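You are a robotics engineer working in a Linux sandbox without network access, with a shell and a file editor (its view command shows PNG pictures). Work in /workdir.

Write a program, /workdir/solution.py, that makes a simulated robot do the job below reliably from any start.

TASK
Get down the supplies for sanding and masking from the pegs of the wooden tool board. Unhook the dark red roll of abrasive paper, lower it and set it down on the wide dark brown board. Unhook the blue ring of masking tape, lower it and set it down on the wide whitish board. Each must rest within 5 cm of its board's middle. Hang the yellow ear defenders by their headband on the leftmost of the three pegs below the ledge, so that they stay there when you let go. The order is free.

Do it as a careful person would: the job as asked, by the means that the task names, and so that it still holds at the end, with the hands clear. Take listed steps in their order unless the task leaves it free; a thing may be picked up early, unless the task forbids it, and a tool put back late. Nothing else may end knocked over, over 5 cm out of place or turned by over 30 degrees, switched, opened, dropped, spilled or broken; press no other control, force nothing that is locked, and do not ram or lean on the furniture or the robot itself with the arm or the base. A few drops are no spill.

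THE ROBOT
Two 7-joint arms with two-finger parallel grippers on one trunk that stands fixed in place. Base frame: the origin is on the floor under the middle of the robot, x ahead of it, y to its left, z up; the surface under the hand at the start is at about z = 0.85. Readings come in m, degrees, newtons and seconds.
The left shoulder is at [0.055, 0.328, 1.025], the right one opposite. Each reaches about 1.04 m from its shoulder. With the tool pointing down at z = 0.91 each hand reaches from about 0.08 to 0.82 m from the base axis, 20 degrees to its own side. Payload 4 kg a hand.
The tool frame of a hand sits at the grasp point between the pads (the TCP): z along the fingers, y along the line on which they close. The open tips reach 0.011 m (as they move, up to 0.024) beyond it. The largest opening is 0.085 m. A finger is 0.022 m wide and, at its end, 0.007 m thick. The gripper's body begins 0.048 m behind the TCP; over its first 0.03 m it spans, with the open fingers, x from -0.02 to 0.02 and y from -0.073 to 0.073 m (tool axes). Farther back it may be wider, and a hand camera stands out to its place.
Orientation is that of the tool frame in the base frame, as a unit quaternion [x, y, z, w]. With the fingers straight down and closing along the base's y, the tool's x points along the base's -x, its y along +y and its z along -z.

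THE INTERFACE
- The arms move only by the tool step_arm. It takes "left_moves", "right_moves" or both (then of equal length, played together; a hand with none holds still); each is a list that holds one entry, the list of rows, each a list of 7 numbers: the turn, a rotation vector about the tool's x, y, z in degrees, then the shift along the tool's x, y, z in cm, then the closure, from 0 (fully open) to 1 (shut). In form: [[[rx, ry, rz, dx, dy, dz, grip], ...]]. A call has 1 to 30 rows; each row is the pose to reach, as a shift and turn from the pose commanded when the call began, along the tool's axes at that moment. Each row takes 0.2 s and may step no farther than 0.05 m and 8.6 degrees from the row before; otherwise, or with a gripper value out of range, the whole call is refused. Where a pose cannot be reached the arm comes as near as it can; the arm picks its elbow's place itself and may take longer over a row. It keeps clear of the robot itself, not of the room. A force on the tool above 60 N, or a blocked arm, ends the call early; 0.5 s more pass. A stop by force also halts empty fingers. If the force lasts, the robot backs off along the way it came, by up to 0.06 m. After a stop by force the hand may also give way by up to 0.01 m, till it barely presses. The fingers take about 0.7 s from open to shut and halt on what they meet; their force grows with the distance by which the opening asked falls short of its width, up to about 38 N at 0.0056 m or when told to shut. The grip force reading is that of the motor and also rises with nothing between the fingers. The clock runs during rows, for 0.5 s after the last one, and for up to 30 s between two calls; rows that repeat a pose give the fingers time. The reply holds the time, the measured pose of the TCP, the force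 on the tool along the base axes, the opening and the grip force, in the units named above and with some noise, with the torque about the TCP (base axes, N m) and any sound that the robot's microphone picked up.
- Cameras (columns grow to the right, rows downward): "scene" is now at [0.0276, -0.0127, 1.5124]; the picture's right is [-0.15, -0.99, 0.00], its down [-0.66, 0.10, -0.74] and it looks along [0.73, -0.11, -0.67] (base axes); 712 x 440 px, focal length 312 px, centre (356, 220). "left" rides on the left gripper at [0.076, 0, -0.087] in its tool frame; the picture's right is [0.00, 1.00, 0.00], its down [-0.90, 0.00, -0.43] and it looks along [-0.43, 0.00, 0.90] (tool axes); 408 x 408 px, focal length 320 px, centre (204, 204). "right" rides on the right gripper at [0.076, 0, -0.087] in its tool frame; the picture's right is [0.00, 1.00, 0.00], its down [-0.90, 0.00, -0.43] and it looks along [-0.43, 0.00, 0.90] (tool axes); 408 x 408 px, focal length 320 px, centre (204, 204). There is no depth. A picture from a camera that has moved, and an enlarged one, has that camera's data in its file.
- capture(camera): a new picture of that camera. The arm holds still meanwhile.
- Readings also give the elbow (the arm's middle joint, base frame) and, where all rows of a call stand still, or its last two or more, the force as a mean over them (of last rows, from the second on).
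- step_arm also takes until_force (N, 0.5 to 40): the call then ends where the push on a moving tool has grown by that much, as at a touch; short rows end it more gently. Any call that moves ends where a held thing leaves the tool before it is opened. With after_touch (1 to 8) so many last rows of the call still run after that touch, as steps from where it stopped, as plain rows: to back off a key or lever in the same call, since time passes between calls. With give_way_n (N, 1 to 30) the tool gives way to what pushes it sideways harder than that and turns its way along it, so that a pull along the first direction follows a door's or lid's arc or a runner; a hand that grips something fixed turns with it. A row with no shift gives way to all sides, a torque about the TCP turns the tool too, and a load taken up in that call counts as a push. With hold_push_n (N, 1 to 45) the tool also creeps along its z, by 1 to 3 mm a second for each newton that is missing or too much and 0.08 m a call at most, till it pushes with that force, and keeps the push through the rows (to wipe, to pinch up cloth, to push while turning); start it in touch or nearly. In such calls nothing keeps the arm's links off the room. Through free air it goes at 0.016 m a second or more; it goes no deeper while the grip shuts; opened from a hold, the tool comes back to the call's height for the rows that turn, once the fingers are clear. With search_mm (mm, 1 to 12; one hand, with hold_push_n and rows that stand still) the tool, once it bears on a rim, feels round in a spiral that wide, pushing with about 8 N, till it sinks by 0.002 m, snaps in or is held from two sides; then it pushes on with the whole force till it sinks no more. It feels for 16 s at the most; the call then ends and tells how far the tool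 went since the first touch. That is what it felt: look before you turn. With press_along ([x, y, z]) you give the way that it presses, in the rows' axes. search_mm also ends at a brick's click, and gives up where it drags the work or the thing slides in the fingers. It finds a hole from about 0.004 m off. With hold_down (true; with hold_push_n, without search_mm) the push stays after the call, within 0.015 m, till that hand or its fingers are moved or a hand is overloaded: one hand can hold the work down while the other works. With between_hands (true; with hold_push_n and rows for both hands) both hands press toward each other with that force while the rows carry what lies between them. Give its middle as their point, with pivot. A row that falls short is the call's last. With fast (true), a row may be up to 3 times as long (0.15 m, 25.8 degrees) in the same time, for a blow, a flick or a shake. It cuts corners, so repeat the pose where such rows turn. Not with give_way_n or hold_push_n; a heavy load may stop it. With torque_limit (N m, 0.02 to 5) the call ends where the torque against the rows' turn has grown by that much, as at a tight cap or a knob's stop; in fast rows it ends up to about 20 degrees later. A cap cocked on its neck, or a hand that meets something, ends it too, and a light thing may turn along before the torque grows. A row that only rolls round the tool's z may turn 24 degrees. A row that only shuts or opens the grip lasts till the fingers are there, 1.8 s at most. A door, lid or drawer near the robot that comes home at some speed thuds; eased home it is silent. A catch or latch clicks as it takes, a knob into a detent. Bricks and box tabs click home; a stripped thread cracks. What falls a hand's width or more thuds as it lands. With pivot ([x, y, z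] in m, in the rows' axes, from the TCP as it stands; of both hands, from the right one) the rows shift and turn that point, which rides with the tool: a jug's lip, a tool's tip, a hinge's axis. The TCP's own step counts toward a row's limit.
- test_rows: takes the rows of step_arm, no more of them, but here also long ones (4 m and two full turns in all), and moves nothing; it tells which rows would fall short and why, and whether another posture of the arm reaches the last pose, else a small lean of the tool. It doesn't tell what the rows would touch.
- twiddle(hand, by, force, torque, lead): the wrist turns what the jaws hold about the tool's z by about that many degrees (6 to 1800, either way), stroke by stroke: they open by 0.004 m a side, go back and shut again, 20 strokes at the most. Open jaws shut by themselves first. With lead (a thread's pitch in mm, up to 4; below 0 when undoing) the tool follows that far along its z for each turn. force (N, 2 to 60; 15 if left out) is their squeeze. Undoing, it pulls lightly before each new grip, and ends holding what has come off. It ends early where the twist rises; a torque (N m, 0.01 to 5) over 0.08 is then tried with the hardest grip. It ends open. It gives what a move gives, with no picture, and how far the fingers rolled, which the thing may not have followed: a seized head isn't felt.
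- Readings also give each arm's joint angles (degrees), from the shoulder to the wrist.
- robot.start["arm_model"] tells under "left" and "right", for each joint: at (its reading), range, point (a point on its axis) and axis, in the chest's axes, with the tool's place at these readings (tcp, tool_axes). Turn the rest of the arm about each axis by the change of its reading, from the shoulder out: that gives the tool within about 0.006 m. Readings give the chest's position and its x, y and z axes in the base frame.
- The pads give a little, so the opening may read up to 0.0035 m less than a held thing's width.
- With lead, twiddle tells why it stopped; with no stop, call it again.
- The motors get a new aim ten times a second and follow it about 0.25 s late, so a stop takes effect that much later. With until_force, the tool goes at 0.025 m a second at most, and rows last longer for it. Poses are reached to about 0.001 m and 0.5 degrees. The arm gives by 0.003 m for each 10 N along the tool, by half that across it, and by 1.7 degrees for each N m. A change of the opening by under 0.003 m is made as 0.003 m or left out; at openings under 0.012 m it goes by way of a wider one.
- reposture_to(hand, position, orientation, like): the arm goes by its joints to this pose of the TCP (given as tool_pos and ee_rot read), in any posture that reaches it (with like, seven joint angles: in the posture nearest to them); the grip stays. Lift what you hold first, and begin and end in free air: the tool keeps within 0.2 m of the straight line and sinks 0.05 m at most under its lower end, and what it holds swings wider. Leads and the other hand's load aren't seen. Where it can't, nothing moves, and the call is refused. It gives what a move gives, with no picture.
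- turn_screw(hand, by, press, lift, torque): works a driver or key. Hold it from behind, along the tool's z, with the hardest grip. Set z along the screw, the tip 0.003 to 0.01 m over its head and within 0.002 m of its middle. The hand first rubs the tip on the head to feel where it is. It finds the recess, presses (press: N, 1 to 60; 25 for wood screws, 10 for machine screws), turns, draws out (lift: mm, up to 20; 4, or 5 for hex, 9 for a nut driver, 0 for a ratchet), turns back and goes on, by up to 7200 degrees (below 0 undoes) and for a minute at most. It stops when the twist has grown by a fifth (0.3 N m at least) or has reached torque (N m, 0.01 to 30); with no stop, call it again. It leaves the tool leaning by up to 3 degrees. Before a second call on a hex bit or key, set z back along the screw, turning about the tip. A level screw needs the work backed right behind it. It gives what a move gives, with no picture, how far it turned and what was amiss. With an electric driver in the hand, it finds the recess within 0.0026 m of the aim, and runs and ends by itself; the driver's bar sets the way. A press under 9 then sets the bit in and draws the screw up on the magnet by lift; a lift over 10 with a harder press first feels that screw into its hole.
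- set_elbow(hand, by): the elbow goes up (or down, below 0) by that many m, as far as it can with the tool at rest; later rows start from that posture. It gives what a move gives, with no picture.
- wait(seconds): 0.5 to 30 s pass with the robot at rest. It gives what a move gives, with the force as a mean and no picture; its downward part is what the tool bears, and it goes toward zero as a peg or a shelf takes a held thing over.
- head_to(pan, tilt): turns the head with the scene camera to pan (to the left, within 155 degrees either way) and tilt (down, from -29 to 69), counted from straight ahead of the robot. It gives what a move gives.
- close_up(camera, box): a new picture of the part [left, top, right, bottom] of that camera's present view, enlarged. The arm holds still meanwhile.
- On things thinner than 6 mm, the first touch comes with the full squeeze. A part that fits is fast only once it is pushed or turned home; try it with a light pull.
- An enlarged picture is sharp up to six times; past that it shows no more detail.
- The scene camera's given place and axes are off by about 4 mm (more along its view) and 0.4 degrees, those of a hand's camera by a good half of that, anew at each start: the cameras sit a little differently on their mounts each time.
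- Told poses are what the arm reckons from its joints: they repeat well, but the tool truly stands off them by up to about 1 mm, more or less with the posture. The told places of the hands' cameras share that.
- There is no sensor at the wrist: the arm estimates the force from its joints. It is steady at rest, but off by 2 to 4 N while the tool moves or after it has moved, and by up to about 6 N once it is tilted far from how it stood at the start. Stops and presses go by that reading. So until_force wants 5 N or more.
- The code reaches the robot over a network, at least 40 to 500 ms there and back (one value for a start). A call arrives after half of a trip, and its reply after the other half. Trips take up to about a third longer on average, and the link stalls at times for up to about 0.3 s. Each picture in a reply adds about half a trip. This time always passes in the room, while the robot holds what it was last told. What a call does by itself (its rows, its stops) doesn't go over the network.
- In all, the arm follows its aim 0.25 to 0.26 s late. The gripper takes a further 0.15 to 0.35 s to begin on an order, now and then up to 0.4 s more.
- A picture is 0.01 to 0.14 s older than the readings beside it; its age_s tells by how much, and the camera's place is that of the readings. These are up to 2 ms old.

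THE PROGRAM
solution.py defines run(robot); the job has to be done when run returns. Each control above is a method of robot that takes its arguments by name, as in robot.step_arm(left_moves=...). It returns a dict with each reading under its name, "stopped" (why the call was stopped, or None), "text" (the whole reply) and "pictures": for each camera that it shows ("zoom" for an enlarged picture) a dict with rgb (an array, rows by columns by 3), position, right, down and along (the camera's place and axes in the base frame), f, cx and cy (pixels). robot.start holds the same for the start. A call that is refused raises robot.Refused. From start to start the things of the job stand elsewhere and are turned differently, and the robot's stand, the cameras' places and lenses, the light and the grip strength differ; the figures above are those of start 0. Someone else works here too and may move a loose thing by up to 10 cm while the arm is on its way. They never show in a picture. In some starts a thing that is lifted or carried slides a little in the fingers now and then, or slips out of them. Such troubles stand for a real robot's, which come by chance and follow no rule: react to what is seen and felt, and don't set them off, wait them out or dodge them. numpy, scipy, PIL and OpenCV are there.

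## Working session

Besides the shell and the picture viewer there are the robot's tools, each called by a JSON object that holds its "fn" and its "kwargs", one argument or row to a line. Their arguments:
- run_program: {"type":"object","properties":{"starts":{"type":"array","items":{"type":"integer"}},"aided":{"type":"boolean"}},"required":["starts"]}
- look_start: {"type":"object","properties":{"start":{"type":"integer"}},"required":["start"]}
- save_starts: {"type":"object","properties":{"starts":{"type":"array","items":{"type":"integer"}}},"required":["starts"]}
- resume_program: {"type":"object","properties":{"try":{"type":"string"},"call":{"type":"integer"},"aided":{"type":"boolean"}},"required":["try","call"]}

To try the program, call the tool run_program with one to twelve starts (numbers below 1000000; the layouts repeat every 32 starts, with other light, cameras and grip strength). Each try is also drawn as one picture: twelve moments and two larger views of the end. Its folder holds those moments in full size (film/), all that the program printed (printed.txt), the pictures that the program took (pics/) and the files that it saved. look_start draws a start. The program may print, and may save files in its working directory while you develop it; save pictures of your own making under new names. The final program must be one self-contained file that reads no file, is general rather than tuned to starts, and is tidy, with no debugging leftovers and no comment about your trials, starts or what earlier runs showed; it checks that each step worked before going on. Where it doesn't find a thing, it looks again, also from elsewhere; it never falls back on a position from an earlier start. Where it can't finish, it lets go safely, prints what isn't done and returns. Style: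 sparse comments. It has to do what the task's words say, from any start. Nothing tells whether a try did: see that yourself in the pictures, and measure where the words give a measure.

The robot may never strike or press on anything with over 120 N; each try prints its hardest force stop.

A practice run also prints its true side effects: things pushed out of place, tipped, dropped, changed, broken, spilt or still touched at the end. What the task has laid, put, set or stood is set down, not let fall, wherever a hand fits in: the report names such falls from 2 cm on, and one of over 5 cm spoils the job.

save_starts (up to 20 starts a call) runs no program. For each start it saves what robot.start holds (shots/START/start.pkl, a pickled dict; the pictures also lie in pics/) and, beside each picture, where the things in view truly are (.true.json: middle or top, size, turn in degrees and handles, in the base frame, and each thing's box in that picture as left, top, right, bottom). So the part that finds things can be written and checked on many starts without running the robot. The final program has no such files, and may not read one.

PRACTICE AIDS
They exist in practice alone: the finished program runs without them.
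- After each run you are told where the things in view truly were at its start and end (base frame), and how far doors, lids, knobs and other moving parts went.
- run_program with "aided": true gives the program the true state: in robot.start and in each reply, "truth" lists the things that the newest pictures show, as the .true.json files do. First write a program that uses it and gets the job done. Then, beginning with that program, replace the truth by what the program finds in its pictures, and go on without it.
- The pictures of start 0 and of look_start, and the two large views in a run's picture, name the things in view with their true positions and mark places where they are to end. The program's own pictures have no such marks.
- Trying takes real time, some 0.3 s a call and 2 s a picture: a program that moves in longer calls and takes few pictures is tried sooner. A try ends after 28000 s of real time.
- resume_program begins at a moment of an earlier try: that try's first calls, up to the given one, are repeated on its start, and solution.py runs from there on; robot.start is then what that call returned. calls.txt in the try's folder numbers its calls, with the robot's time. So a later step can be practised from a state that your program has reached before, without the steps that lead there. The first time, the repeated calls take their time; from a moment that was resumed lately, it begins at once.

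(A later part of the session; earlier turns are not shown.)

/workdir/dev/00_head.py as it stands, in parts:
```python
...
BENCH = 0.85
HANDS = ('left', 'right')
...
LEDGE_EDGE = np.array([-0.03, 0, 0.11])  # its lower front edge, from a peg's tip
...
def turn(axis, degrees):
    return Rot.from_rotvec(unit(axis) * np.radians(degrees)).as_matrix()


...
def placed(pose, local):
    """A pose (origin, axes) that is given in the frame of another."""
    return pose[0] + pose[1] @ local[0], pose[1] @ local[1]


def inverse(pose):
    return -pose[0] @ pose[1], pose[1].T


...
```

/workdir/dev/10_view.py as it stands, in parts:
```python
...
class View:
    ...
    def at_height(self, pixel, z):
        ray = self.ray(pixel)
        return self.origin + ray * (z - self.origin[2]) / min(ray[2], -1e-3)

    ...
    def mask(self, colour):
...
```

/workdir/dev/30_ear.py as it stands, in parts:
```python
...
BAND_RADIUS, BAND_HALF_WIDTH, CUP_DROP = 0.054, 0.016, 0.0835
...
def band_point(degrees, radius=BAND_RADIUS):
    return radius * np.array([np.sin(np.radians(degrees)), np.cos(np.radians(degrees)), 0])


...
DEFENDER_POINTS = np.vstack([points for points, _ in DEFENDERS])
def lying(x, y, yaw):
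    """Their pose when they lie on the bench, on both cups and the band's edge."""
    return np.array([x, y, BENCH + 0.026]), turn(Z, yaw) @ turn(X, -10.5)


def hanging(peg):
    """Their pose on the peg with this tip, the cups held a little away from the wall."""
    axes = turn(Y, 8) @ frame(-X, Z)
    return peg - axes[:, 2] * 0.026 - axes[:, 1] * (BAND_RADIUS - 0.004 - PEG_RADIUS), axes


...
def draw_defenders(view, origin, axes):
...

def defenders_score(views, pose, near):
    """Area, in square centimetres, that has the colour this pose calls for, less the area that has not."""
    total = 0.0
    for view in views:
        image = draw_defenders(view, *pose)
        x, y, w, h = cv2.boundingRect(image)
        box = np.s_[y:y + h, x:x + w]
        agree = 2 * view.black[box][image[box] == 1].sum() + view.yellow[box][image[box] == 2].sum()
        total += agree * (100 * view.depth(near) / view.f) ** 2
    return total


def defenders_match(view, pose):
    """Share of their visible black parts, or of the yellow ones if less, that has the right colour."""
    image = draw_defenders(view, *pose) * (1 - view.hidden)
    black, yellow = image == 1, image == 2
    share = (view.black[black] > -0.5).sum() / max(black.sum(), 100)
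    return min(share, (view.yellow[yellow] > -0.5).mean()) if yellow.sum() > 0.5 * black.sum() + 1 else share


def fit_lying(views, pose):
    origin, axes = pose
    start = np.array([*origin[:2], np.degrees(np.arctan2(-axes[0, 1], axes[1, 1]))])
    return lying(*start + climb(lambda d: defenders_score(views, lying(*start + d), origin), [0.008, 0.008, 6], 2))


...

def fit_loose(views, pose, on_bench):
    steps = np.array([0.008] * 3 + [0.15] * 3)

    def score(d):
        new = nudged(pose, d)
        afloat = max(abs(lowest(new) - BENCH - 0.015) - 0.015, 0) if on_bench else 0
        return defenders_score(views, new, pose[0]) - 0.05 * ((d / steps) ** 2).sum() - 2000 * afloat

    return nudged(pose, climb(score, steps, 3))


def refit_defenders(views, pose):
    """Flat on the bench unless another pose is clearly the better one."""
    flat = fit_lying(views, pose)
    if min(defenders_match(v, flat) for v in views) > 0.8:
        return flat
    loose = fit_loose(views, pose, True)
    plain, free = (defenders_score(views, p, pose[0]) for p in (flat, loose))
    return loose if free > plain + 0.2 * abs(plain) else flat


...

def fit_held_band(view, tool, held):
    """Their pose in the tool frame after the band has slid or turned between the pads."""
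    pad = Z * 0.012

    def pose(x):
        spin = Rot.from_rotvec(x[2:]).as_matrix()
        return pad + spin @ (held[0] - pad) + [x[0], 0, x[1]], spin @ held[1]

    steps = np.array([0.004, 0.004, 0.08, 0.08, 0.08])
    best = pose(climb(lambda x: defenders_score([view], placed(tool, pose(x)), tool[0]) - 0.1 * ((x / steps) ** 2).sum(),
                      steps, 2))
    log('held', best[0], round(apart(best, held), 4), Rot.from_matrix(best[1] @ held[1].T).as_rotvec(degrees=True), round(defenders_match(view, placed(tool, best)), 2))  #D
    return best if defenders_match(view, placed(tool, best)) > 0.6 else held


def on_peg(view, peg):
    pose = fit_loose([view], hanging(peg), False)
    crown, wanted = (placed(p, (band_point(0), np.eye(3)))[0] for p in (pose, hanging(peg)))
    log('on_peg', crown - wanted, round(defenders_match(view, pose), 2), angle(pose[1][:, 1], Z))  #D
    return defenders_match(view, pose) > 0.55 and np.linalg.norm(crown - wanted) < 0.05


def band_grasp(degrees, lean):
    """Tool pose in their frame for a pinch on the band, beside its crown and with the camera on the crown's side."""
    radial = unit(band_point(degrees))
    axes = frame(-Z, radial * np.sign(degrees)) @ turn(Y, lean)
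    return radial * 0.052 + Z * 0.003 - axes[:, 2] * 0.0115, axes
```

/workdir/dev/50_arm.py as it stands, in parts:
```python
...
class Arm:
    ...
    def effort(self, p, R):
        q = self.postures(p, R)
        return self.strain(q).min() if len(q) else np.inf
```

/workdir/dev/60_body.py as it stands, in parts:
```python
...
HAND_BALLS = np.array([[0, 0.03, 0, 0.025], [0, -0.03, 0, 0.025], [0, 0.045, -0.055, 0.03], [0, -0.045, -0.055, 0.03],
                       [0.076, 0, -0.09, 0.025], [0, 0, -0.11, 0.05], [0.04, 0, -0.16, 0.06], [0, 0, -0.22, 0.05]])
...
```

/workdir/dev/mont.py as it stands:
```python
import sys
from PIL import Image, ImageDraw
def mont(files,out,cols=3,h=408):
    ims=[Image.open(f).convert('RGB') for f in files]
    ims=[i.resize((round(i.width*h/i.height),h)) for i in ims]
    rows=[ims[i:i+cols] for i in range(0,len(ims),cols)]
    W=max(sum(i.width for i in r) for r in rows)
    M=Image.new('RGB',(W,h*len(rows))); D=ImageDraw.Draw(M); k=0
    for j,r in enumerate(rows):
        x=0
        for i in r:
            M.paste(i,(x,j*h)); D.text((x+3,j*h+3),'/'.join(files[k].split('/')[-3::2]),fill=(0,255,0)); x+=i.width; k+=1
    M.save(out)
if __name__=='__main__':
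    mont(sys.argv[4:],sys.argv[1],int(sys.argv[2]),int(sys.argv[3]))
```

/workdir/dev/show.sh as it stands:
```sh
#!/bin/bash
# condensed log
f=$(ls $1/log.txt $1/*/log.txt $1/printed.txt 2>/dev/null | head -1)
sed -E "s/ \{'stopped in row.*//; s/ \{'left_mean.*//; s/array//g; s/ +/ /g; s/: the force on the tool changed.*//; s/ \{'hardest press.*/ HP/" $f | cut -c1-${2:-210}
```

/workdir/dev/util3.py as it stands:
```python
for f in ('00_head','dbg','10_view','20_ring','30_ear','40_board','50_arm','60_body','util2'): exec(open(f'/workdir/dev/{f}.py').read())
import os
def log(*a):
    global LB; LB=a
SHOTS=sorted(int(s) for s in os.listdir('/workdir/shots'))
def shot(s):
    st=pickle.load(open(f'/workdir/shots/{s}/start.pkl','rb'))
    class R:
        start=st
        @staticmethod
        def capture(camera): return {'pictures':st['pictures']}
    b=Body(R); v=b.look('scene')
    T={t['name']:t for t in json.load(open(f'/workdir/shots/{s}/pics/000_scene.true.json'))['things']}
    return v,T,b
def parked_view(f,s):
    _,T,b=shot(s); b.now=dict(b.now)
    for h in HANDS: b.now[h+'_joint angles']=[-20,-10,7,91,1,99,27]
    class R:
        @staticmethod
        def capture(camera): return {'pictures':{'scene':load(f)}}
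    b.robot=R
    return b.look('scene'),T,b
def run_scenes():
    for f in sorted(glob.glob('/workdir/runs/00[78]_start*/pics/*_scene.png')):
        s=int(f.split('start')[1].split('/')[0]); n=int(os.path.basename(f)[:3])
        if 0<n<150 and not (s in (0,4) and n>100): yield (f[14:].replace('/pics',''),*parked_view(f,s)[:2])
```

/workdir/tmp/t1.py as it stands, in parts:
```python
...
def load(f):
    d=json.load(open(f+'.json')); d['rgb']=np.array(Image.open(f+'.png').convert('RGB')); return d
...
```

```bash
cd /workdir; dev/show.sh runs/015_start10 170 | sed -n '/^tip/,$p' | head -110
```

```text
tip [0.9726 0.1519 1.231 ] 0.19724275 was [0.9706 0.1539 1.231 ]
play left 3 [0.8011 0.1002 1.2113] at [0.7997 0.099 1.2124] F [2.5, 0.5, 2.4] w 0.0852 t 132.0 
go left [0.2807 0.0567 1.0305] q [ 60. 5. -0. 105. 11. 67. 152.] got [ 58. 5. -2. 105. 11. 67. 152.] t 138.6 None
track [0.3355 0.1075 0.876 ] [-0.9554 -0.2324 -0.1822] [-0.1771 -0.0431 0.9833] 0.94
grip left 0.03 0.0296 0.1 [-0.6, 0.2, 0.8] None
play left 4 [0.2886 0.0617 0.9617] at [0.2891 0.0619 0.9618] F [0.5, 0.0, 0.4] w 0.0296 t 142.1 
track [0.3356 0.1068 0.876 ] [-0.956 -0.2297 -0.1822] [-0.1772 -0.0426 0.9833] 0.96
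play left 3 [0.2957 0.0629 0.9223] at [0.2951 0.0633 0.9219] F [0.8, -0.3, 1.0] w 0.0296 t 143.4 
track [0.336 0.106 0.876] [-0.9522 -0.245 -0.1822] [-0.1765 -0.0454 0.9833] 0.9
play left 2 [0.2975 0.0615 0.9184] at [0.2974 0.0605 0.9188] F [0.2, 1.0, 1.7] w 0.0296 t 144.6 
play left 10 [0.3039 0.0632 0.883 ] at [0.3045 0.0634 0.8831] F [0.6, 0.8, 0.0] w 0.0296 t 147.3 
grip left 0 0.0116 43.2 [-0.1, 1.0, -0.5] None
play left 12 [0.3843 0.0636 1.0128] at [0.3841 0.0633 1.013 ] F [1.2, -0.6, -2.0] w 0.0116 t 152.0 
held [-0.0008 0.0513 0.0227] 0.0216 [ 1.9153 14.6931 1.695 ] 0.98
aim 0 0.0019 inf
aim 4 0.0125 3.6
play left 30 [0.6905 0.1337 1.1513] at [0.6901 0.1327 1.1536] F [0.5, 0.4, -2.2] w 0.0116 t 159.1 
play left 20 [0.8065 0.1827 1.2732] at [0.8071 0.1829 1.2723] F [1.4, 1.2, -0.4] w 0.0116 t 163.6 
sweep q [ 34. 26. 19. 74. 62. 25. -25.] got [54. 32. 55. 74. 9. 16. 14.]
held [-0.0007 0.0514 0.0227] 0.0068 [-0.2161 7.4727 1.3707] 0.98
aim 0 -0.0123 inf
aim 4 -0.0026 inf
aim 8 0.0078 inf
ear defenders onto the leftmost peg: they have turned too far in the fingers
TROUBLE at t 163.6
held [-0.0003 0.0516 0.0229] 0.0029 [-1.7383 1.1595 1.7406] 0.98
aside [0.556 0.204 0.876] [-0. -0.9833 -0.1822]
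play left 30 [0.5911 0.1568 1.0402] at [0.5914 0.1551 1.0393] F [0.2, -0.6, -2.2] w 0.0116 t 170.8 
play left 3 [0.585 0.1576 1.0398] at [0.5851 0.1584 1.0409] F [0.3, -0.3, -2.5] w 0.0116 t 172.0 
sweep q [40. 32. 8. 72. 28. 76. 97.] got [ 47. 32. 21. 73. 22. 74. 102.]
held [0.0013 0.0514 0.032 ] 0.0196 [-0.7078 10.1471 -6.0446] 0.99
play left 4 [0.5755 0.1491 0.9628] at [0.5752 0.1493 0.9622] F [1.1, -0.2, -3.4] w 0.0116 t 173.6 
play left 24 [0.5755 0.1491 0.8678] at [0.5755 0.1484 0.9206] F [0.2, -0.1, -0.3] w 0.0116 t 176.8 stopped in row 13 (left hand)
play left 14 [0.5755 0.1491 0.8678] at [0.5753 0.1482 0.9205] F [-0.1, 0.1, -0.5] w 0.0116 t 177.9 stopped in row 3 (left hand)
grip left 0.0456 0.0456 0.1 [1.3, -0.5, 0.1] None
play left 8 [0.5499 0.1185 0.9657] at [0.5498 0.1186 0.9658] F [2.5, -1.4, 0.8] w 0.0456 t 181.8 
play left 5 [0.5328 0.0984 0.9958] at [0.5323 0.098 0.9962] F [1.3, -1.0, -0.5] w 0.0456 t 183.4 
play left 2 [0.5323 0.098 1.0104] at [0.5326 0.0985 1.0098] F [0.5, -0.9, 0.3] w 0.0456 t 184.4 
grip left 0.085 0.0852 0.0 [0.6, -1.1, 0.2] None
go left [0.27 0.4454 1.18 ] q [-11. -10. 13. 91. 2. 99. 25.] got [ -9. -10. 15. 91. 3. 99. 24.] t 192.8 None
plan 1.85 left [-0.8368 0.5297 -0.1388] [ 0.3032 0.2371 -0.923 ]
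grip left 0.085 0.0852 0.0 [0.2, 0.7, -0.7] None
go left [0.8526 0.2069 1.211 ] q [ 4. 34. -17. 88. -29. -38. 34.] got [ 4. 35. -17. 88. -29. -38. 33.] t 202.3 None
play left 6 [0.8526 0.0969 1.211 ] at [0.8533 0.0978 1.2103] F [1.7, 1.8, 1.4] w 0.0852 t 204.2 
tip [0.9736 0.1509 1.23 ] 0.18825512 was [0.9726 0.1519 1.231 ]
play left 3 [0.8033 0.0978 1.2103] at [0.8031 0.0976 1.2109] F [1.4, 0.6, 0.8] w 0.0852 t 205.7 
go left [0.5493 0.1366 1.0502] q [34. 24. 0. 79. 23. 71. 80.] got [35. 24. 1. 79. 22. 70. 81.] t 212.4 None
track [0.5516 0.2029 0.8913] [ 0.3115 -0.9435 -0.1125] [-0.2618 -0.1991 0.9444] 0.95
grip left 0.03 0.0296 0.0 [1.1, -0.2, 0.4] None
play left 4 [0.5698 0.1554 0.9864] at [0.5701 0.1552 0.9857] F [0.8, -0.3, 0.5] w 0.0296 t 215.9 
track [0.5487 0.1971 0.9021] [ 0.2592 -0.9658 -0.0081] [-0.3058 -0.09 0.9478] 0.97
play left 2 [0.5729 0.1618 0.964 ] at [0.5724 0.1614 0.9645] F [1.0, -0.9, 0.0] w 0.0296 t 217.2 
track [0.5499 0.2093 0.876 ] [ 0.1586 -0.9704 -0.1822] [ 0.0294 -0.1798 0.9833] 0.81
play left 6 [0.5393 0.1519 1.0683] at [0.5396 0.1522 1.0683] F [0.4, 0.1, -0.3] w 0.0296 t 219.1 
plan 2.45 left [-0.5128 -0.8471 -0.1396] [-0.0294 0.1798 -0.9833]
go left [0.5281 0.1356 1.0305] q [28. 33. -0. 65. 8. 88. 2.] got [27. 33. -0. 65. 8. 88. 3.] t 224.4 None
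track [0.5464 0.2108 0.876 ] [ 0.3378 -0.9234 -0.1822] [ 0.0626 -0.1711 0.9833] 0.89
grip left 0.03 0.0296 0.2 [0.6, 0.1, 0.7] None
play left 4 [0.5344 0.1464 0.9617] at [0.5342 0.1474 0.9616] F [0.1, 0.6, -0.3] w 0.0296 t 227.1 
track [0.5411 0.2108 0.876 ] [ 0.2052 -0.9616 -0.1822] [ 0.038 -0.1782 0.9833] 0.94
play left 3 [0.5186 0.1558 0.9223] at [0.5188 0.155 0.9228] F [0.1, -0.3, -0.1] w 0.0296 t 228.5 
track [0.5412 0.2131 0.876 ] [ 0.0584 -0.9815 -0.1822] [ 0.0108 -0.1819 0.9833] 0.91
play left 3 [0.5107 0.1629 0.9184] at [0.5105 0.1627 0.9183] F [-0.4, -0.2, 0.2] w 0.0296 t 229.8 
play left 9 [0.5103 0.1694 0.883 ] at [0.5103 0.1697 0.8826] F [1.5, -0.7, 0.1] w 0.0296 t 232.2 
grip left 0 0.012 42.4 [-1.0, 0.0, 2.4] None
play left 12 [0.5 0.1689 1.0151] at [0.5007 0.1701 1.013 ] F [0.7, 0.0, -3.2] w 0.0108 t 237.0 
held [-0. -0.0524 -0.0008] 0.0308 [ 2.2203 14.9456 0.5274] 0.93
aim 0 0.0035 inf
aim 4 0.0098 2.9
play left 30 [0.8253 0.1172 1.2677] at [0.8254 0.1151 1.2681] F [2.4, 0.8, -0.7] w 0.0104 t 244.0 
play left 1 [0.8257 0.1177 1.2689] at [0.8255 0.1174 1.2686] F [0.8, 0.0, -1.3] w 0.0104 t 245.1 
sweep q [ 23. 26. 10. 77. -16. -1. -42.] got [ 23. 26. 10. 77. -16. -2. -42.]
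held [ 0.0032 -0.0537 0.0017] 0.013 [-8.4162 -5.0788 -1.2355] 0.97
aim 0 -0.001 inf
aim 4 0.006 inf
aim 8 0.0139 3.2
play left 5 [0.9188 0.1126 1.2537] at [0.9181 0.1118 1.2541] F [0.7, 0.9, -1.1] w 0.01 t 247.0 
held [ 0.0029 -0.0538 0.0024] 0.0023 [-0.5055 1.5075 -0.6339] 0.97
aim 0 -0.0036 inf
aim 4 0.003 inf
aim 8 0.0108 3.6
play left 2 [0.9335 0.1124 1.2517] at [0.9339 0.1135 1.2506] F [0.6, 0.1, -0.7] w 0.01 t 248.4 
play left 15 [0.993 0.1124 1.2433] at [0.9925 0.1115 1.2442] F [-0.1, 0.5, -0.5] w 0.01 t 252.0 
play left 2 [0.9925 0.1115 1.2442] at [0.9924 0.1115 1.2439] F [0.0, 0.5, -0.4] w 0.01 t 252.9 
play left 9 [0.9925 0.1115 1.2082] at [0.993 0.1102 1.2402] F [0.4, -0.8, -2.0] w 0.01 t 253.9 stopped in row 2 (left hand)
play left 2 [0.9925 0.1115 1.2442] at [0.9931 0.1136 1.2472] F [1.3, -1.0, -1.5] w 0.01 t 254.9 
play left 9 [0.9238 0.1136 1.2569] at [0.923 0.1132 1.2574] F [1.2, 0.5, -1.3] w 0.01 t 257.4 
play left 5 [0.8246 0.1124 1.267 ] at [0.8245 0.113 1.2671] F [1.6, 0.4, -0.8] w 0.01 t 259.0 
held [ 0.0031 -0.0538 0.0009] 0.0019 [-0.1541 -0.319 0.4469] 0.96
aim 0 -0.0029 inf
aim 4 0.0032 inf
aim 8 0.0107 3.8
play left 5 [0.9202 0.1123 1.2535] at [0.9208 0.1116 1.2535] F [0.6, 0.3, -1.4] w 0.01 t 261.6 
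held [ 0.0044 -0.0535 -0.0005] 0.0034 [ 1.5396 -0.416 -0.4825] 0.97
aim 0 0.0001 inf
aim 4 0.0065 inf
aim 8 0.0139 3.1
play left 2 [0.9348 0.1113 1.2501] at [0.9346 0.1111 1.25 ] F [-0.7, 1.9, -1.3] w 0.01 t 262.8 
play left 16 [0.9942 0.1113 1.2418] at [0.991 0.1112 1.2424] F [0.4, -0.2, -1.6] w 0.01 t 266.9 stopped in row 16 (left hand)
play left 2 [0.988 0.1112 1.2428] at [0.9888 0.1115 1.243 ] F [1.0, 1.2, -1.0] w 0.01 t 268.6 
play left 10 [0.988 0.1112 1.2068] at [0.9873 0.1105 1.2191] F [0.9, 1.7, 2.0] w 0.01 t 271.1 stopped in row 10 (left hand)
grip left 0.027999999999999997 0.0283 0.1 [0.4, 1.0, 1.0] None
play left 8 [0.9283 0.1113 1.2274] at [0.9285 0.1113 1.2274] F [0.8, 0.9, 1.1] w 0.0283 t 275.1 
go left [0.8136 0.1509 1.17 ] q [ 27. 35. 8. 96. -31. -42. 19.] got [ 27. 34. 9. 96. -30. -42. 18.] t 279.2 None
grip left 0.085 0.0852 0.1 [0.9, 0.0, 1.4] None
on_peg [-0.006 0.0064 0.0035] 0.97 5.959058608336546
go left [0.27 0.4454 1.18 ] q [ 4. -11. 25. 91. 5. 99. 21.] got [ 3. -12. 24. 91. 5. 99. 21.] t 289.2 None
board whitish board (0.8997048, ([ 0.598, -0.036, 0.87 ]), ([0.0523, 0.9986, 0. ]))
ring masking tape 0.97 [ 0.6018 -0.031 0.8806] [-0.0087 0.0007 1. ]
board dark brown board (0.85805446, ([ 0.47 , -0.26 , 0.872]), ([0.9986, 0.0523, 0. ]))
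```

```bash
cd /workdir; ls runs/015_start10/pics/*.png | xargs -n1 basename | tr '\n' ' '; echo; for s in 4 6 10 11 12 13 14 15 16 17 18 19; do echo "== $s: $(dev/show.sh runs/015_start$s 170 | grep -E '^held|TROUBLE' | sed -E 's/held \[[^]]*\] [0-9.]+ //' | tr '\n' ' ')"; done
```

```text
000_left.png 000_right.png 000_scene.png 005_scene.png 006_zoom.png 007_zoom.png 008_zoom.png 009_zoom.png 013_left.png 017_left.png 019_left.png 031_left.png 033_left.png 042_left.png 045_scene.png 046_zoom.png 049_right.png 052_right.png 054_right.png 067_right.png 069_right.png 078_right.png 080_scene.png 081_zoom.png 085_left.png 087_left.png 091_left.png 094_left.png 096_left.png 102_left.png 106_left.png 107_left.png 111_left.png 124_scene.png 125_zoom.png 128_left.png 131_left.png 134_left.png 138_left.png 140_left.png 143_left.png 146_left.png 149_left.png 154_left.png 158_left.png 160_left.png 169_left.png 171_left.png 181_left.png 184_scene.png 185_zoom.png 186_zoom.png 187_zoom.png 
== 4: [ 0.8024 -2.9538 -0.3714] 1.0 [0.4962 3.6374 0.906 ] 0.97 [-0.2528 -0.6453 0.1492] 0.98 
== 6: [-3.4214 -4.2544 5.252 ] 0.99 [ 1.2505 5.5233 -0.8764] 0.99 [ 0.6676 -0.2886 0.3363] 0.99 
== 10: [ 1.9153 14.6931 1.695 ] 0.98 [-0.2161 7.4727 1.3707] 0.98 TROUBLE at t 163.6 [-1.7383 1.1595 1.7406] 0.98 [-0.7078 10.1471 -6.0446] 0.99 [ 2.2203 14.9456 0.5274] 0.93 [-8.4162 -5.0788 -1.2355] 0.97 [-0.5055 1.5075 -0.6339] 0.97 [-0.1541 -0.319 0.4469] 0.96 [ 1.5396 -0.416 -0.4825] 0.97 
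== 11: [-2.1422 -2.4725 2.3519] 0.99 [-0.2679 2.6939 -0.9712] 0.99 [0.8737 1.0344 0.2274] 0.99 
== 12: [ 4.3735 -2.5393 2.5142] 0.99 [-3.7106 2.6454 -2.7459] 0.99 [0.5304 0.4116 0.1727] 0.99 
== 13: [-1.6858 -3.5545 1.7055] 0.97 [ 0.9869 4.0108 -0.3111] 0.99 [-0.2217 0.2083 0.2135] 0.99 
== 14: [14.6453 6.5537 5.2064] 0.93 [-13.1837 -5.9945 -7.4957] 0.99 [-1.6197 0.4443 -0.425 ] 0.99 
== 15: [-1.6343 -2.0901 0.9145] 0.99 [ 3.7238 9.5747 -1.5002] 0.99 [-1.0386 1.0597 1.7907] 0.99 
== 16: [ 1.3654 0.8251 -0.6172] 0.97 [-1.1281 -0.1967 -1.1775] 0.99 [ 0.2002 0.1953 -1.0314] 0.99 
== 17: [ 4.7843 -0.8618 -1.7957] 0.98 [-3.3487 2.9798 0.5148] 0.99 [ 0.0114 -0.095 0.0798] 0.99 
== 18: TROUBLE at t 193.2 [-2.7724 14.6636 -0.9994] 1.0 [1.2111 4.1809 6.2404] 0.99 TROUBLE at t 261.8 [0.726 0.8739 0.9382] 0.99 TROUBLE at t 302.4 [ 3.2331 -6.8007 -2.2821] 0.97 [-4.0497 9.4085 1.6907] 0.99 [0.4256 0.1669 0.2965] 0.99 
== 19: [-0.8899 -1.4248 0.0548] 0.97 [1.5503 8.3853 4.8059] 0.98 [ 0.4178 -0.8217 -0.2559] 0.98 
```

```bash
cd /workdir; python3 dev/mont.py tmp/m.png 4 408 runs/015_start10/pics/{096,102,106,111,149,154,158,169}_left.png
```

```text
(no output)
```

View /workdir/tmp/m.png

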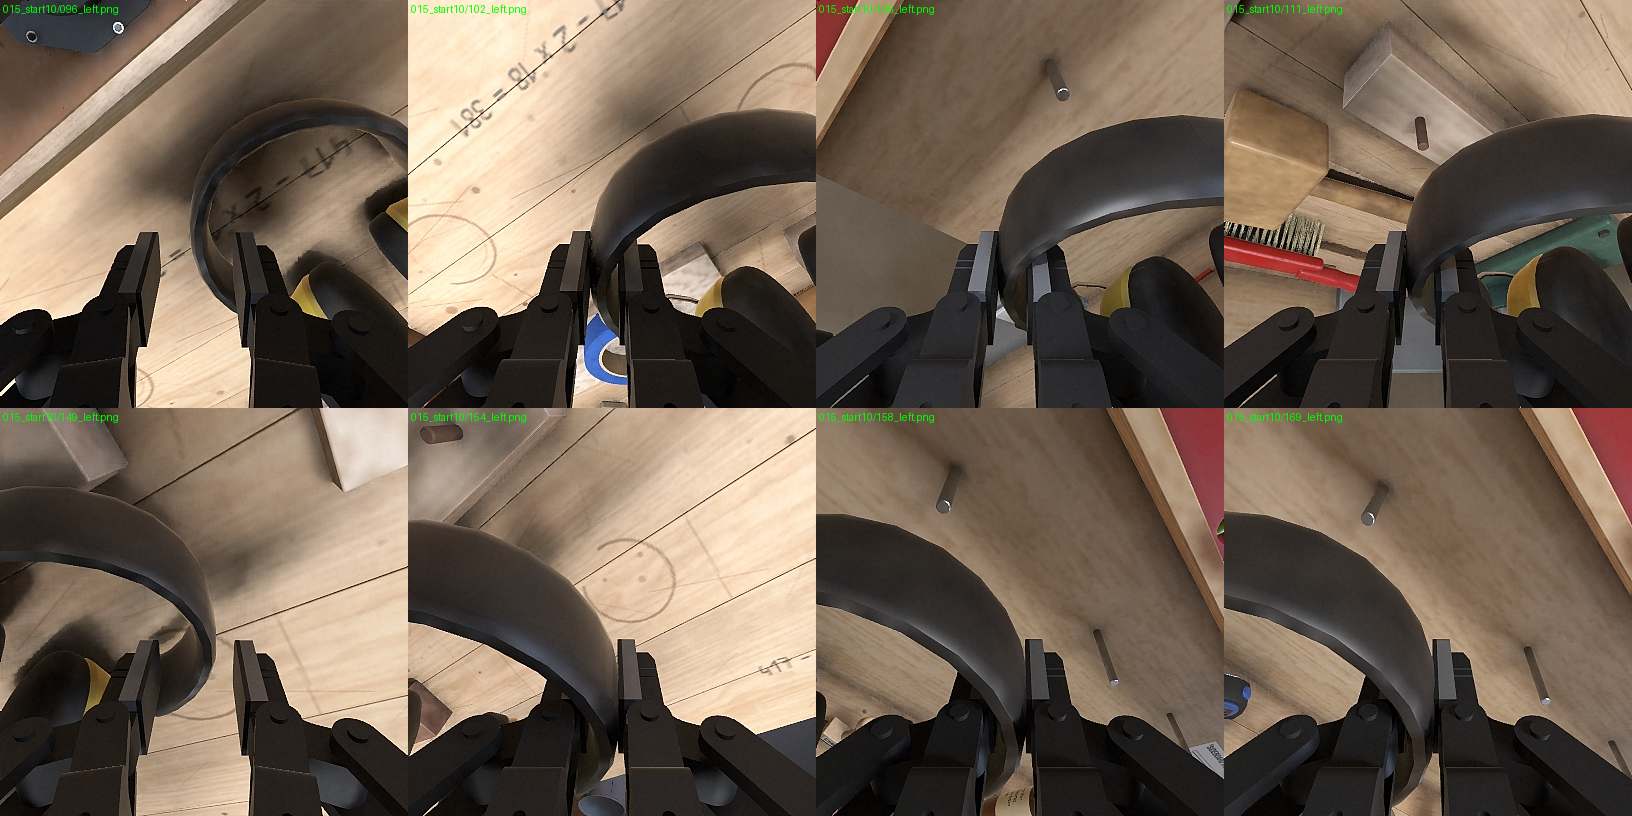

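```bash
cd /workdir; cat > tmp/t2.py <<'EOF'
exec(open('/workdir/dev/util3.py').read())
import time
def sagged(held, deg):
    pad=Z*0.012; spin=turn(Y,deg)
    return pad+spin@(held[0]-pad), spin@held[1]
def search(b,hand,held,pitches,yaws,mind=0.014):
    origin,axes=hanging(b.peg); crown=origin+axes@band_point(0); best=None
    for pitch,yaw in product(pitches,yaws):
        spin=turn(Z,yaw)@turn(Y,-pitch)
        o,A=crown+spin@(origin-crown),spin@axes
        pull=max((o+DEFENDER_POINTS@A.T)[:,0].max()-b.peg[0]-0.071,0)
        depth=0.026-pull
        if depth<mind: continue
        o=o+axes[:,2]*pull
        p,R=placed((o+Z*0.022,A),inverse(held))
        beyond = np.maximum(b.peg + LEDGE_EDGE - p - HAND_BALLS[:, :3] @ R.T, 0)
        g = (np.hypot(beyond[:, 0], beyond[:, 2]) - HAND_BALLS[:, 3])
        e=b.arms[hand].effort(p,R)
        if g.min()>0.004 and e<9:
            c=e+pull*300+(pitch/8)**2+(yaw/12)**2
            if best is None or c<best[0]: best=(round(c,1),pitch,yaw,round(depth,3),round(g.min(),3),int(g.argmin()),round(e,1))
    return best
pegs={}
for s in range(20):
    v,T,b=shot(s)
    if s==0: print(T.keys())
    tape=[t for n,t in T.items() if 'tape' in n and 'mask' in n][0]
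    c=np.array(tape.get('middle') or tape.get('top'))
    pegs[s]=np.array([0.925 if c[0]<0.95 else 0.973,c[1],1.23])
print({s:tuple(np.round(p[:2],2)) for s,p in pegs.items()})
for s in (10,18,0,3,7):
    b.peg=pegs[s]; print('peg',b.peg)
    for hand,deg in product(HANDS,(40,-40)):
        held=inverse(band_grasp(deg,0))
        print(' ',hand,deg,[search(b,hand,sagged(held,d),range(0,17,2),range(-24,25,6)) for d in (0,15,22,30,36)])
EOF
python3 tmp/t2.py
```

```text
dict_keys(['abrasive roll', 'walnut board', 'masking tape', 'ash board', 'ear defenders', 'left peg', 'walnut offcut', 'walnut block', 'drill guard', 'ash offcut', 'drill chuck', 'ash block', 'left dowel', 'drill quill', 'dowelled rail', 'drill feed lever'])Traceback (most recent call last):
  File "/workdir/tmp/t2.py", line 29, in <module>
    pegs[s]=np.array([0.925 if c[0]<0.95 else 0.973,c[1],1.23])
                               ~^^^
IndexError: too many indices for array: array is 0-dimensional, but 1 were indexed
```

```bash
cd /workdir; python3 - <<'EOF'
import json
for t in json.load(open('shots/0/pics/000_scene.true.json'))['things']:
    if t['name'] in('left peg','ear defenders','masking tape','drill guard'): print(t)
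EOF
```

```text
{'name': 'masking tape', 'centre': [0.922, 0.0, 1.194], 'size': [0.112, 0.112, 0.025], 'yaw': -103.0, 'tilt': 83, 'foot_top_z': [1.13, 1.259], 'box': [281, 69, 323, 114]}
{'name': 'ear defenders', 'centre': [0.316, 0.128, 0.891], 'size': [0.126, 0.191, 0.082], 'yaw': -11.0, 'tilt': 0, 'foot_top_z': [0.85, 0.932], 'handles': [[0.334, 0.216, 0.867]], 'box': [217, 329, 315, 403]}
{'name': 'left peg', 'top': [0.96, 0.0, 1.229], 'size': [0.01, 0.076], 'yaw': -90.0}
{'name': 'drill guard', 'centre': [0.602, 0.502, 1.189], 'handles': [[0.584, 0.459, 1.2]], 'moves': 'turns', 'axis': [0.0, 0.0, -1.0], 'pivot': [0.635, 0.558, 1.24], 'now': 0.0, 'shut_open': [0.0, 100.0], 'box': [18, 138, 88, 204]}
```

```bash
cd /workdir; python3 - <<'EOF'
import re
s=open('tmp/t2.py').read()
s=s.replace("""    if s==0: print(T.keys())
    tape=[t for n,t in T.items() if 'tape' in n and 'mask' in n][0]
    c=np.array(tape.get('middle') or tape.get('top'))
""","""    c=np.array(T['masking tape']['centre'])
""")
s=s.replace("tuple(np.round(p[:2],2))","np.round(p[:2],2).tolist()")
open('tmp/t2.py','w').write(s)
EOF
python3 tmp/t2.py
```

```text
{0: [0.92, 0.0], 1: [0.92, 0.2], 2: [0.92, 0.3], 3: [0.92, 0.0], 4: [0.92, -0.1], 5: [0.92, -0.1], 6: [0.92, 0.0], 7: [0.92, 0.1], 8: [0.92, 0.0], 9: [0.92, 0.25], 10: [0.97, 0.15], 11: [0.92, 0.2], 12: [0.97, 0.25], 13: [0.92, 0.2], 14: [0.92, 0.2], 15: [0.97, 0.15], 16: [0.92, 0.1], 17: [0.92, 0.0], 18: [0.92, 0.0], 19: [0.92, 0.2]}
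peg [0.973 0.15  1.23 ]
  left 40 [(1.9, 2, -6, 0.026, 0.028, 2, 1.6), (2.7, 6, 0, 0.026, 0.012, 4, 2.1), (4.0, 8, 0, 0.026, 0.004, 4, 3.0), (8.9, 14, 0, 0.015, 0.004, 4, 2.5), None]
  left -40 [(1.4, 0, 0, 0.026, 0.024, 3, 1.4), (3.5, 6, -6, 0.026, 0.015, 4, 2.6), (6.5, 8, -12, 0.023, 0.011, 4, 3.5), None, None]
  right 40 [None, None, None, None, None]
  right -40 [None, None, None, None, None]
peg [0.925 0.    1.23 ]
  left 40 [(2.9, 6, -6, 0.026, 0.033, 2, 2.1), (2.9, 6, -6, 0.026, 0.01, 4, 2.1), (4.1, 8, 0, 0.026, 0.004, 4, 3.1), (8.4, 14, 0, 0.015, 0.004, 4, 1.9), None]
  left -40 [(1.6, 0, -6, 0.026, 0.023, 3, 1.4), (4.3, 6, -12, 0.026, 0.017, 4, 2.7), (8.3, 8, -18, 0.02, 0.014, 4, 3.3), None, None]
  right 40 [(1.7, 0, 6, 0.026, 0.023, 2, 1.4), (4.3, 6, 12, 0.026, 0.017, 4, 2.7), (8.3, 8, 18, 0.02, 0.014, 4, 3.3), None, None]
  right -40 [(2.9, 0, 12, 0.026, 0.023, 4, 1.9), (2.9, 6, 6, 0.026, 0.01, 4, 2.1), (4.1, 8, 0, 0.026, 0.004, 4, 3.1), (8.4, 14, 0, 0.015, 0.004, 4, 2.0), None]
peg [0.925 0.    1.23 ]
  left 40 [(2.9, 6, -6, 0.026, 0.033, 2, 2.1), (2.9, 6, -6, 0.026, 0.01, 4, 2.1), (4.1, 8, 0, 0.026, 0.004, 4, 3.1), (8.4, 14, 0, 0.015, 0.004, 4, 1.9), None]
  left -40 [(1.6, 0, -6, 0.026, 0.023, 3, 1.4), (4.3, 6, -12, 0.026, 0.017, 4, 2.7), (8.3, 8, -18, 0.02, 0.014, 4, 3.3), None, None]
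  right 40 [(1.7, 0, 6, 0.026, 0.023, 2, 1.4), (4.3, 6, 12, 0.026, 0.017, 4, 2.7), (8.3, 8, 18, 0.02, 0.014, 4, 3.3), None, None]
  right -40 [(2.9, 0, 12, 0.026, 0.023, 4, 1.9), (2.9, 6, 6, 0.026, 0.01, 4, 2.1), (4.1, 8, 0, 0.026, 0.004, 4, 3.1), (8.4, 14, 0, 0.015, 0.004, 4, 2.0), None]
peg [0.925 0.    1.23 ]
  left 40 [(2.9, 6, -6, 0.026, 0.033, 2, 2.1), (2.9, 6, -6, 0.026, 0.01, 4, 2.1), (4.1, 8, 0, 0.026, 0.004, 4, 3.1), (8.4, 14, 0, 0.015, 0.004, 4, 1.9), None]
  left -40 [(1.6, 0, -6, 0.026, 0.023, 3, 1.4), (4.3, 6, -12, 0.026, 0.017, 4, 2.7), (8.3, 8, -18, 0.02, 0.014, 4, 3.3), None, None]
  right 40 [(1.7, 0, 6, 0.026, 0.023, 2, 1.4), (4.3, 6, 12, 0.026, 0.017, 4, 2.7), (8.3, 8, 18, 0.02, 0.014, 4, 3.3), None, None]
  right -40 [(2.9, 0, 12, 0.026, 0.023, 4, 1.9), (2.9, 6, 6, 0.026, 0.01, 4, 2.1), (4.1, 8, 0, 0.026, 0.004, 4, 3.1), (8.4, 14, 0, 0.015, 0.004, 4, 2.0), None]
peg [0.925 0.1   1.23 ]
  left 40 [(1.3, 4, -6, 0.026, 0.03, 2, 0.8), (1.3, 4, 0, 0.026, 0.009, 4, 1.0), (1.9, 8, 0, 0.026, 0.004, 4, 0.9), (7.2, 14, 0, 0.015, 0.004, 4, 0.7), None]
  left -40 [(1.1, 2, -6, 0.026, 0.025, 3, 0.7), (1.8, 4, -6, 0.026, 0.012, 4, 1.3), (3.4, 6, -12, 0.026, 0.006, 4, 1.8), (8.8, 10, -18, 0.016, 0.007, 4, 1.8), None]
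  right 40 [(4.3, 4, 12, 0.026, 0.028, 2, 3.1), (12.7, 8, 24, 0.016, 0.02, 2, 4.8), None, None, None]
  right -40 [(6.8, 4, 18, 0.026, 0.027, 4, 4.3), (9.2, 10, 12, 0.018, 0.017, 4, 4.3), None, None, None]
```

```bash
cd /workdir; cp -r dev tmp/dev_v15; python3 - <<'EOF'
s=open('dev/30_ear.py').read()
a=s.index('def defenders_score'); b=s.index('def defenders_match')
s=s[:a]+'''def colour_areas(view, pose, near):
    """Square centimetres of their black and of their yellow parts that show that colour, less those that don't."""
    image = draw_defenders(view, *pose)
    x, y, w, h = cv2.boundingRect(image)
    box = np.s_[y:y + h, x:x + w]
    agree = [colour[box][image[box] == label].sum() for label, colour in ((1, view.black), (2, view.yellow))]
    return np.array(agree) * (100 * view.depth(near) / view.f) ** 2


def defenders_score(view, pose, near):
    return colour_areas(view, pose, near) @ [2, 1]


'''+s[b:]
s=s.replace('def fit_lying(views, pose)','def fit_lying(view, pose)').replace('defenders_score(views,','defenders_score(view,').replace('def fit_loose(views,','def fit_loose(view,')
a=s.index('def refit_defenders'); b=s.index('def fit_held_band')
s=s[:a]+'''def refit_defenders(view, pose):
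    """Flat on the bench unless another pose is clearly the better one."""
    flat = fit_lying(view, pose)
    if defenders_match(view, flat) > 0.8:
        return flat
    loose = fit_loose(view, pose, True)
    plain, free = (defenders_score(view, p, pose[0]) for p in (flat, loose))
    return loose if free > plain + 0.2 * abs(plain) else flat


def find_defenders(view, near=None):
    """Their pose on or just over the bench, or None."""
    def evidence(pose):
        areas = colour_areas(view, pose, pose[0])
        return min(areas @ [2, 1], 5 * areas.min())

    count, _, stats, middles = cv2.connectedComponentsWithStats(view.mask('yellow'))
    fits = []
    for i in 1 + np.argsort(-stats[1:count, cv2.CC_STAT_AREA])[:8]:
        cup = view.at_height(middles[i], BENCH + 0.05)
        area = stats[i, cv2.CC_STAT_AREA] * (view.depth(cup) / view.f) ** 2
        if 3e-4 < area < 0.012 and 0.16 < cup[0] < 1.05 and (near is None or np.linalg.norm(cup - near) < 0.3):
            guesses = [lying(*(cup + turn(Z, yaw) @ [side, CUP_DROP, 0])[:2], yaw)
                       for yaw in range(0, 360, 15) for side in (-0.043, 0.043)]
            guesses.sort(key=lambda pose: -defenders_score(view, pose, cup))
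            fits += [fit_lying(view, pose) for pose in guesses[:3]]
    if not fits:
        return None
    pose = refit_defenders(view, max(fits, key=evidence))
    log('defenders', pose[0], pose[1][:, 1], pose[1][:, 2], round(defenders_match(view, pose), 2), colour_areas(view, pose, pose[0]), evidence(pose))  #D
    return pose if defenders_match(view, pose) > 0.55 and evidence(pose) > 50 else None


def track_defenders(view, pose):
    seen = refit_defenders(view, pose)
    log('track', seen[0], seen[1][:, 1], seen[1][:, 2], round(defenders_match(view, seen), 2))  #D
    return seen if defenders_match(view, seen) > 0.75 else find_defenders(view, pose[0])


'''+s[b:]
s=s.replace('defenders_score([view], placed','defenders_score(view, placed').replace('fit_loose([view], hanging','fit_loose(view, hanging')
open('dev/30_ear.py','w').write(s)
EOF
grep -n "\[view\]" dev/30_ear.py
cat > dev/t_d1.py <<'EOF'
exec(open('/workdir/dev/util3.py').read())
import time, multiprocessing as mp
def one(s):
    global LB
    v,T,b=shot(s); t=T.get('ear defenders')
    t0=time.time(); LB=None; pose=find_defenders(v); dt=time.time()-t0; pos=LB
    err=None
    if pose is not None:
        P=pose[0]+DEFENDER_POINTS@pose[1].T; c=pose[0]+pose[1]@[0,-0.039,0]
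        err=np.linalg.norm(c[:2]-t['centre'][:2])
    v,T,b=shot(s); l,tp,r,bt=t['box']; v.hidden[max(tp-3,0):bt+3,max(l-3,0):r+3]=1
    LB=None; neg=find_defenders(v)
    return s,err,dt,pos and pos[4:],neg is not None,LB and (LB[1],LB[4:])
cv2.setNumThreads(1)
with mp.Pool(min(8,os.cpu_count())) as P:
    for r in P.imap(one,SHOTS):
        s,err,dt,pos,neg,n=r
        print(s,None if err is None else round(err,3),round(dt,1),pos and (pos[0],np.round(pos[1]).tolist(),round(pos[2])),'| FALSE' if neg else '|',n and (np.round(n[0],2).tolist(),n[1][0],np.round(n[1][1]).tolist(),round(n[1][2])))
EOF
nproc; OMP_NUM_THREADS=1 python3 dev/t_d1.py
```

```text
2
0 0.006 0.6 (0.91, [62.0, 67.0], 190) | ([0.86, -0.24, 0.9], 0.21, [23.0, -48.0], -239)
1 0.008 0.6 (0.88, [40.0, 53.0], 134) | ([0.84, -0.05, 0.91], 0.26, [23.0, -42.0], -212)
2 0.01 0.6 (0.94, [57.0, 62.0], 176) | ([0.85, 0.04, 0.92], 0.25, [23.0, -41.0], -206)
3 0.003 0.6 (0.85, [53.0, 87.0], 193) | ([0.85, -0.24, 0.91], 0.26, [23.0, -42.0], -209)
4 0.009 0.5 (0.85, [39.0, 48.0], 125) | ([0.85, -0.76, 0.88], 0.0, [0.0, 0.0], 0)
5 0.003 0.6 (0.94, [65.0, 65.0], 194) | ([0.86, -0.34, 0.9], 0.27, [23.0, -38.0], -192)
6 0.007 0.6 (0.88, [35.0, 48.0], 119) | ([0.86, -0.24, 0.91], 0.27, [26.0, -39.0], -193)
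7 0.001 0.6 (0.93, [75.0, 80.0], 230) | ([0.85, -0.15, 0.91], 0.23, [23.0, -44.0], -222)
8 0.003 0.6 (0.86, [68.0, 92.0], 228) | ([0.86, -0.24, 0.9], 0.25, [23.0, -42.0], -208)
9 0.003 0.6 (0.95, [73.0, 64.0], 210) | ([0.83, -0.0, 0.91], 0.24, [22.0, -45.0], -223)
10 0.004 0.6 (0.8, [26.0, 47.0], 99) | ([0.9, -0.1, 0.9], 0.19, [22.0, -49.0], -246)
11 0.005 0.7 (0.77, [16.0, 45.0], 76) | ([0.9, -0.05, 0.89], 0.02, [26.0, -60.0], -299)
12 0.005 0.6 (0.91, [72.0, 79.0], 222) | ([0.9, -0.01, 0.9], 0.25, [18.0, -44.0], -221)
13 0.004 0.6 (0.93, [61.0, 70.0], 192) | ([0.87, -0.05, 0.9], 0.18, [21.0, -53.0], -265)
14 0.007 0.6 (0.91, [56.0, 63.0], 175) | ([0.84, -0.06, 0.91], 0.26, [22.0, -42.0], -209)
15 0.008 0.6 (0.9, [42.0, 48.0], 132) | ([0.88, -0.09, 0.91], 0.21, [22.0, -49.0], -247)
16 0.008 0.6 (0.88, [62.0, 83.0], 208) | ([0.85, -0.14, 0.91], 0.23, [23.0, -44.0], -219)
17 0.003 0.6 (0.93, [70.0, 55.0], 195) | ([0.85, -0.24, 0.91], 0.2, [24.0, -49.0], -247)
18 0.005 0.6 (0.91, [52.0, 55.0], 158) | ([0.84, -0.25, 0.9], 0.23, [22.0, -43.0], -217)
19 0.005 0.6 (0.81, [34.0, 66.0], 135) | ([0.83, -0.05, 0.91], 0.23, [20.0, -49.0], -245)
32 0.008 0.6 (0.92, [64.0, 67.0], 196) | ([0.86, -0.24, 0.91], 0.24, [23.0, -43.0], -217)
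33 0.006 0.6 (0.92, [46.0, 51.0], 142) | ([0.85, -0.05, 0.91], 0.26, [22.0, -43.0], -215)
34 0.005 0.6 (0.87, [44.0, 59.0], 146) | ([0.83, 0.04, 0.92], 0.24, [21.0, -43.0], -216)
35 0.005 0.6 (0.87, [58.0, 88.0], 205) | ([0.84, -0.24, 0.9], 0.24, [22.0, -44.0], -218)
36 0.006 0.6 (0.86, [42.0, 49.0], 133) | ([0.86, -0.33, 0.91], 0.25, [24.0, -41.0], -207)
37 0.005 0.5 (0.86, [47.0, 54.0], 148) | ([0.86, -0.33, 0.91], 0.28, [25.0, -38.0], -192)
38 0.006 0.6 (0.88, [41.0, 48.0], 130) | ([0.86, -0.24, 0.9], 0.25, [24.0, -40.0], -201)
39 0.005 0.6 (0.87, [59.0, 80.0], 198) | ([0.84, -0.14, 0.91], 0.23, [20.0, -46.0], -229)
40 0.007 0.6 (0.82, [56.0, 90.0], 201) | ([1.02, 0.86, 0.88], 0.0, [0.0, 4.0], 0)
41 0.004 0.6 (0.9, [59.0, 68.0], 186) | ([0.9, 0.0, 0.89], 0.01, [27.0, -59.0], -294)
42 0.002 0.7 (0.78, [17.0, 42.0], 76) | ([0.89, -0.1, 0.91], 0.26, [20.0, -44.0], -221)
43 0.005 0.6 (0.89, [31.0, 42.0], 104) | ([0.84, -0.06, 0.91], 0.24, [23.0, -42.0], -211)
44 0.004 0.6 (0.87, [59.0, 76.0], 193) | ([0.89, -0.01, 0.91], 0.25, [18.0, -44.0], -220)
45 0.004 0.6 (0.9, [62.0, 67.0], 191) | ([0.85, -0.06, 0.91], 0.21, [22.0, -48.0], -241)
46 0.009 0.6 (0.9, [57.0, 61.0], 174) | ([0.85, -0.05, 0.91], 0.25, [22.0, -40.0], -199)
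47 0.005 0.6 (0.88, [40.0, 52.0], 132) | ([0.89, -0.1, 0.91], 0.23, [21.0, -45.0], -225)
48 0.005 0.6 (0.84, [47.0, 79.0], 174) | ([0.85, -0.14, 0.9], 0.26, [22.0, -42.0], -209)
49 0.002 0.6 (0.81, [39.0, 70.0], 147) | ([0.85, -0.24, 0.9], 0.26, [21.0, -41.0], -204)
50 0.007 0.6 (0.94, [59.0, 53.0], 171) | ([0.86, -0.24, 0.9], 0.2, [25.0, -49.0], -246)
51 0.003 0.6 (0.88, [53.0, 70.0], 176) | ([0.9, -0.05, 0.88], 0.14, [17.0, -61.0], -305)
64 0.005 0.6 (0.85, [53.0, 70.0], 176) | ([0.85, -0.24, 0.9], 0.22, [22.0, -44.0], -221)
65 0.01 0.6 (0.94, [44.0, 52.0], 140) | ([0.86, -0.04, 0.91], 0.24, [22.0, -46.0], -230)
66 0.005 0.6 (0.9, [52.0, 56.0], 160) | ([0.84, 0.05, 0.91], 0.21, [21.0, -47.0], -235)
67 0.004 0.6 (0.83, [51.0, 89.0], 192) | ([0.85, -0.24, 0.91], 0.24, [21.0, -43.0], -213)
68 0.007 0.6 (0.87, [46.0, 53.0], 144) | ([0.81, -0.65, 0.88], 0.0, [0.0, 0.0], 0)
69 0.002 0.8 (0.9, [54.0, 60.0], 167) | ([0.76, 0.49, 0.88], 1.0, [97.0, -24.0], -120)
70 0.008 0.6 (0.85, [37.0, 50.0], 123) | ([0.85, -0.24, 0.91], 0.27, [23.0, -39.0], -194)
71 0.006 0.6 (0.9, [68.0, 70.0], 205) | ([0.85, -0.14, 0.91], 0.17, [23.0, -54.0], -269)
72 0.004 0.6 (0.94, [83.0, 86.0], 251) | ([0.87, -0.24, 0.9], 0.19, [25.0, -49.0], -246)
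73 0.004 0.8 (0.92, [63.0, 61.0], 187) | ([1.14, -0.25, 0.88], 0.07, [-51.0, -50.0], -257)
74 0.004 0.6 (0.88, [37.0, 37.0], 110) | ([0.93, -0.08, 0.89], 0.02, [22.0, -53.0], -264)
75 0.011 0.6 (0.86, [27.0, 41.0], 96) | ([0.84, -0.04, 0.91], 0.22, [22.0, -48.0], -240)
76 0.005 0.6 (0.88, [66.0, 81.0], 213) | ([0.9, -0.01, 0.91], 0.23, [21.0, -46.0], -231)
77 0.01 0.6 (0.91, [65.0, 75.0], 204) | ([0.85, -0.05, 0.9], 0.23, [17.0, -44.0], -222)
78 0.007 0.6 (0.83, [42.0, 64.0], 147) | ([0.84, -0.05, 0.91], 0.25, [21.0, -43.0], -214)
79 0.01 0.6 (0.85, [54.0, 37.0], 144) | ([0.94, -0.11, 0.9], 0.0, [28.0, -59.0], -293)
80 0.01 0.6 (0.9, [62.0, 81.0], 205) | ([0.85, -0.16, 0.91], 0.25, [22.0, -42.0], -211)
81 0.012 0.6 (0.87, [49.0, 71.0], 168) | ([0.85, -0.23, 0.91], 0.26, [24.0, -41.0], -205)
82 0.005 0.6 (0.9, [59.0, 51.0], 169) | ([0.85, -0.25, 0.9], 0.17, [24.0, -52.0], -262)
83 0.009 0.8 (0.83, [38.0, 72.0], 148) | ([1.01, 1.2, 0.88], 0.0, [-7.0, 1.0], -36)
96 0.007 0.6 (0.93, [71.0, 66.0], 208) | ([0.89, -0.25, 0.89], 0.11, [23.0, -63.0], -316)
97 0.009 0.7 (0.92, [45.0, 45.0], 134) | ([1.03, 1.05, 0.88], 0.0, [0.0, 0.0], 0)
98 0.01 0.6 (0.81, [33.0, 61.0], 128) | ([0.91, 0.04, 0.89], 0.02, [24.0, -57.0], -283)
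99 0.004 0.6 (0.87, [58.0, 82.0], 198) | ([0.87, -0.25, 0.89], 0.15, [20.0, -58.0], -291)
100 0.003 0.7 (0.94, [55.0, 54.0], 164) | ([0.76, -0.6, 0.88], 0.0, [0.0, 0.0], 0)
101 0.004 0.6 (0.93, [72.0, 58.0], 202) | ([0.88, -0.34, 0.89], 0.17, [23.0, -52.0], -260)
102 0.009 0.5 (0.82, [29.0, 47.0], 106) | ([0.86, -0.24, 0.9], 0.24, [22.0, -44.0], -220)
103 0.005 0.6 (0.9, [65.0, 71.0], 201) | ([0.86, -0.15, 0.9], 0.23, [22.0, -47.0], -234)
104 0.007 0.6 (0.86, [62.0, 86.0], 210) | ([0.87, -0.25, 0.89], 0.21, [19.0, -49.0], -247)
105 0.004 0.6 (0.95, [67.0, 70.0], 205) | ([0.84, -0.01, 0.91], 0.25, [22.0, -45.0], -225)
106 0.005 0.6 (0.91, [33.0, 41.0], 108) | ([0.92, -0.11, 0.89], 0.2, [20.0, -52.0], -258)
107 0.01 0.5 (0.86, [30.0, 47.0], 108) | ([0.85, -0.05, 0.91], 0.23, [23.0, -44.0], -218)
108 0.008 0.6 (0.9, [64.0, 70.0], 198) | ([0.89, -0.01, 0.91], 0.21, [22.0, -49.0], -243)
109 0.003 0.6 (0.91, [60.0, 67.0], 186) | ([0.85, -0.06, 0.91], 0.23, [22.0, -45.0], -223)
110 0.006 0.6 (0.83, [43.0, 68.0], 154) | ([0.85, -0.05, 0.91], 0.28, [19.0, -38.0], -192)
111 0.004 0.6 (0.84, [34.0, 50.0], 118) | ([0.89, -0.1, 0.9], 0.28, [22.0, -43.0], -213)
112 0.002 0.6 (0.89, [60.0, 64.0], 183) | ([0.89, -0.16, 0.89], 0.02, [27.0, -62.0], -309)
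113 0.006 0.6 (0.88, [53.0, 66.0], 172) | ([0.87, -0.24, 0.9], 0.2, [21.0, -47.0], -237)
114 0.004 0.6 (0.9, [52.0, 62.0], 166) | ([0.85, -0.24, 0.9], 0.23, [23.0, -43.0], -215)
115 0.008 0.6 (0.88, [51.0, 70.0], 173) | ([0.89, -0.05, 0.89], 0.13, [18.0, -62.0], -311)
```

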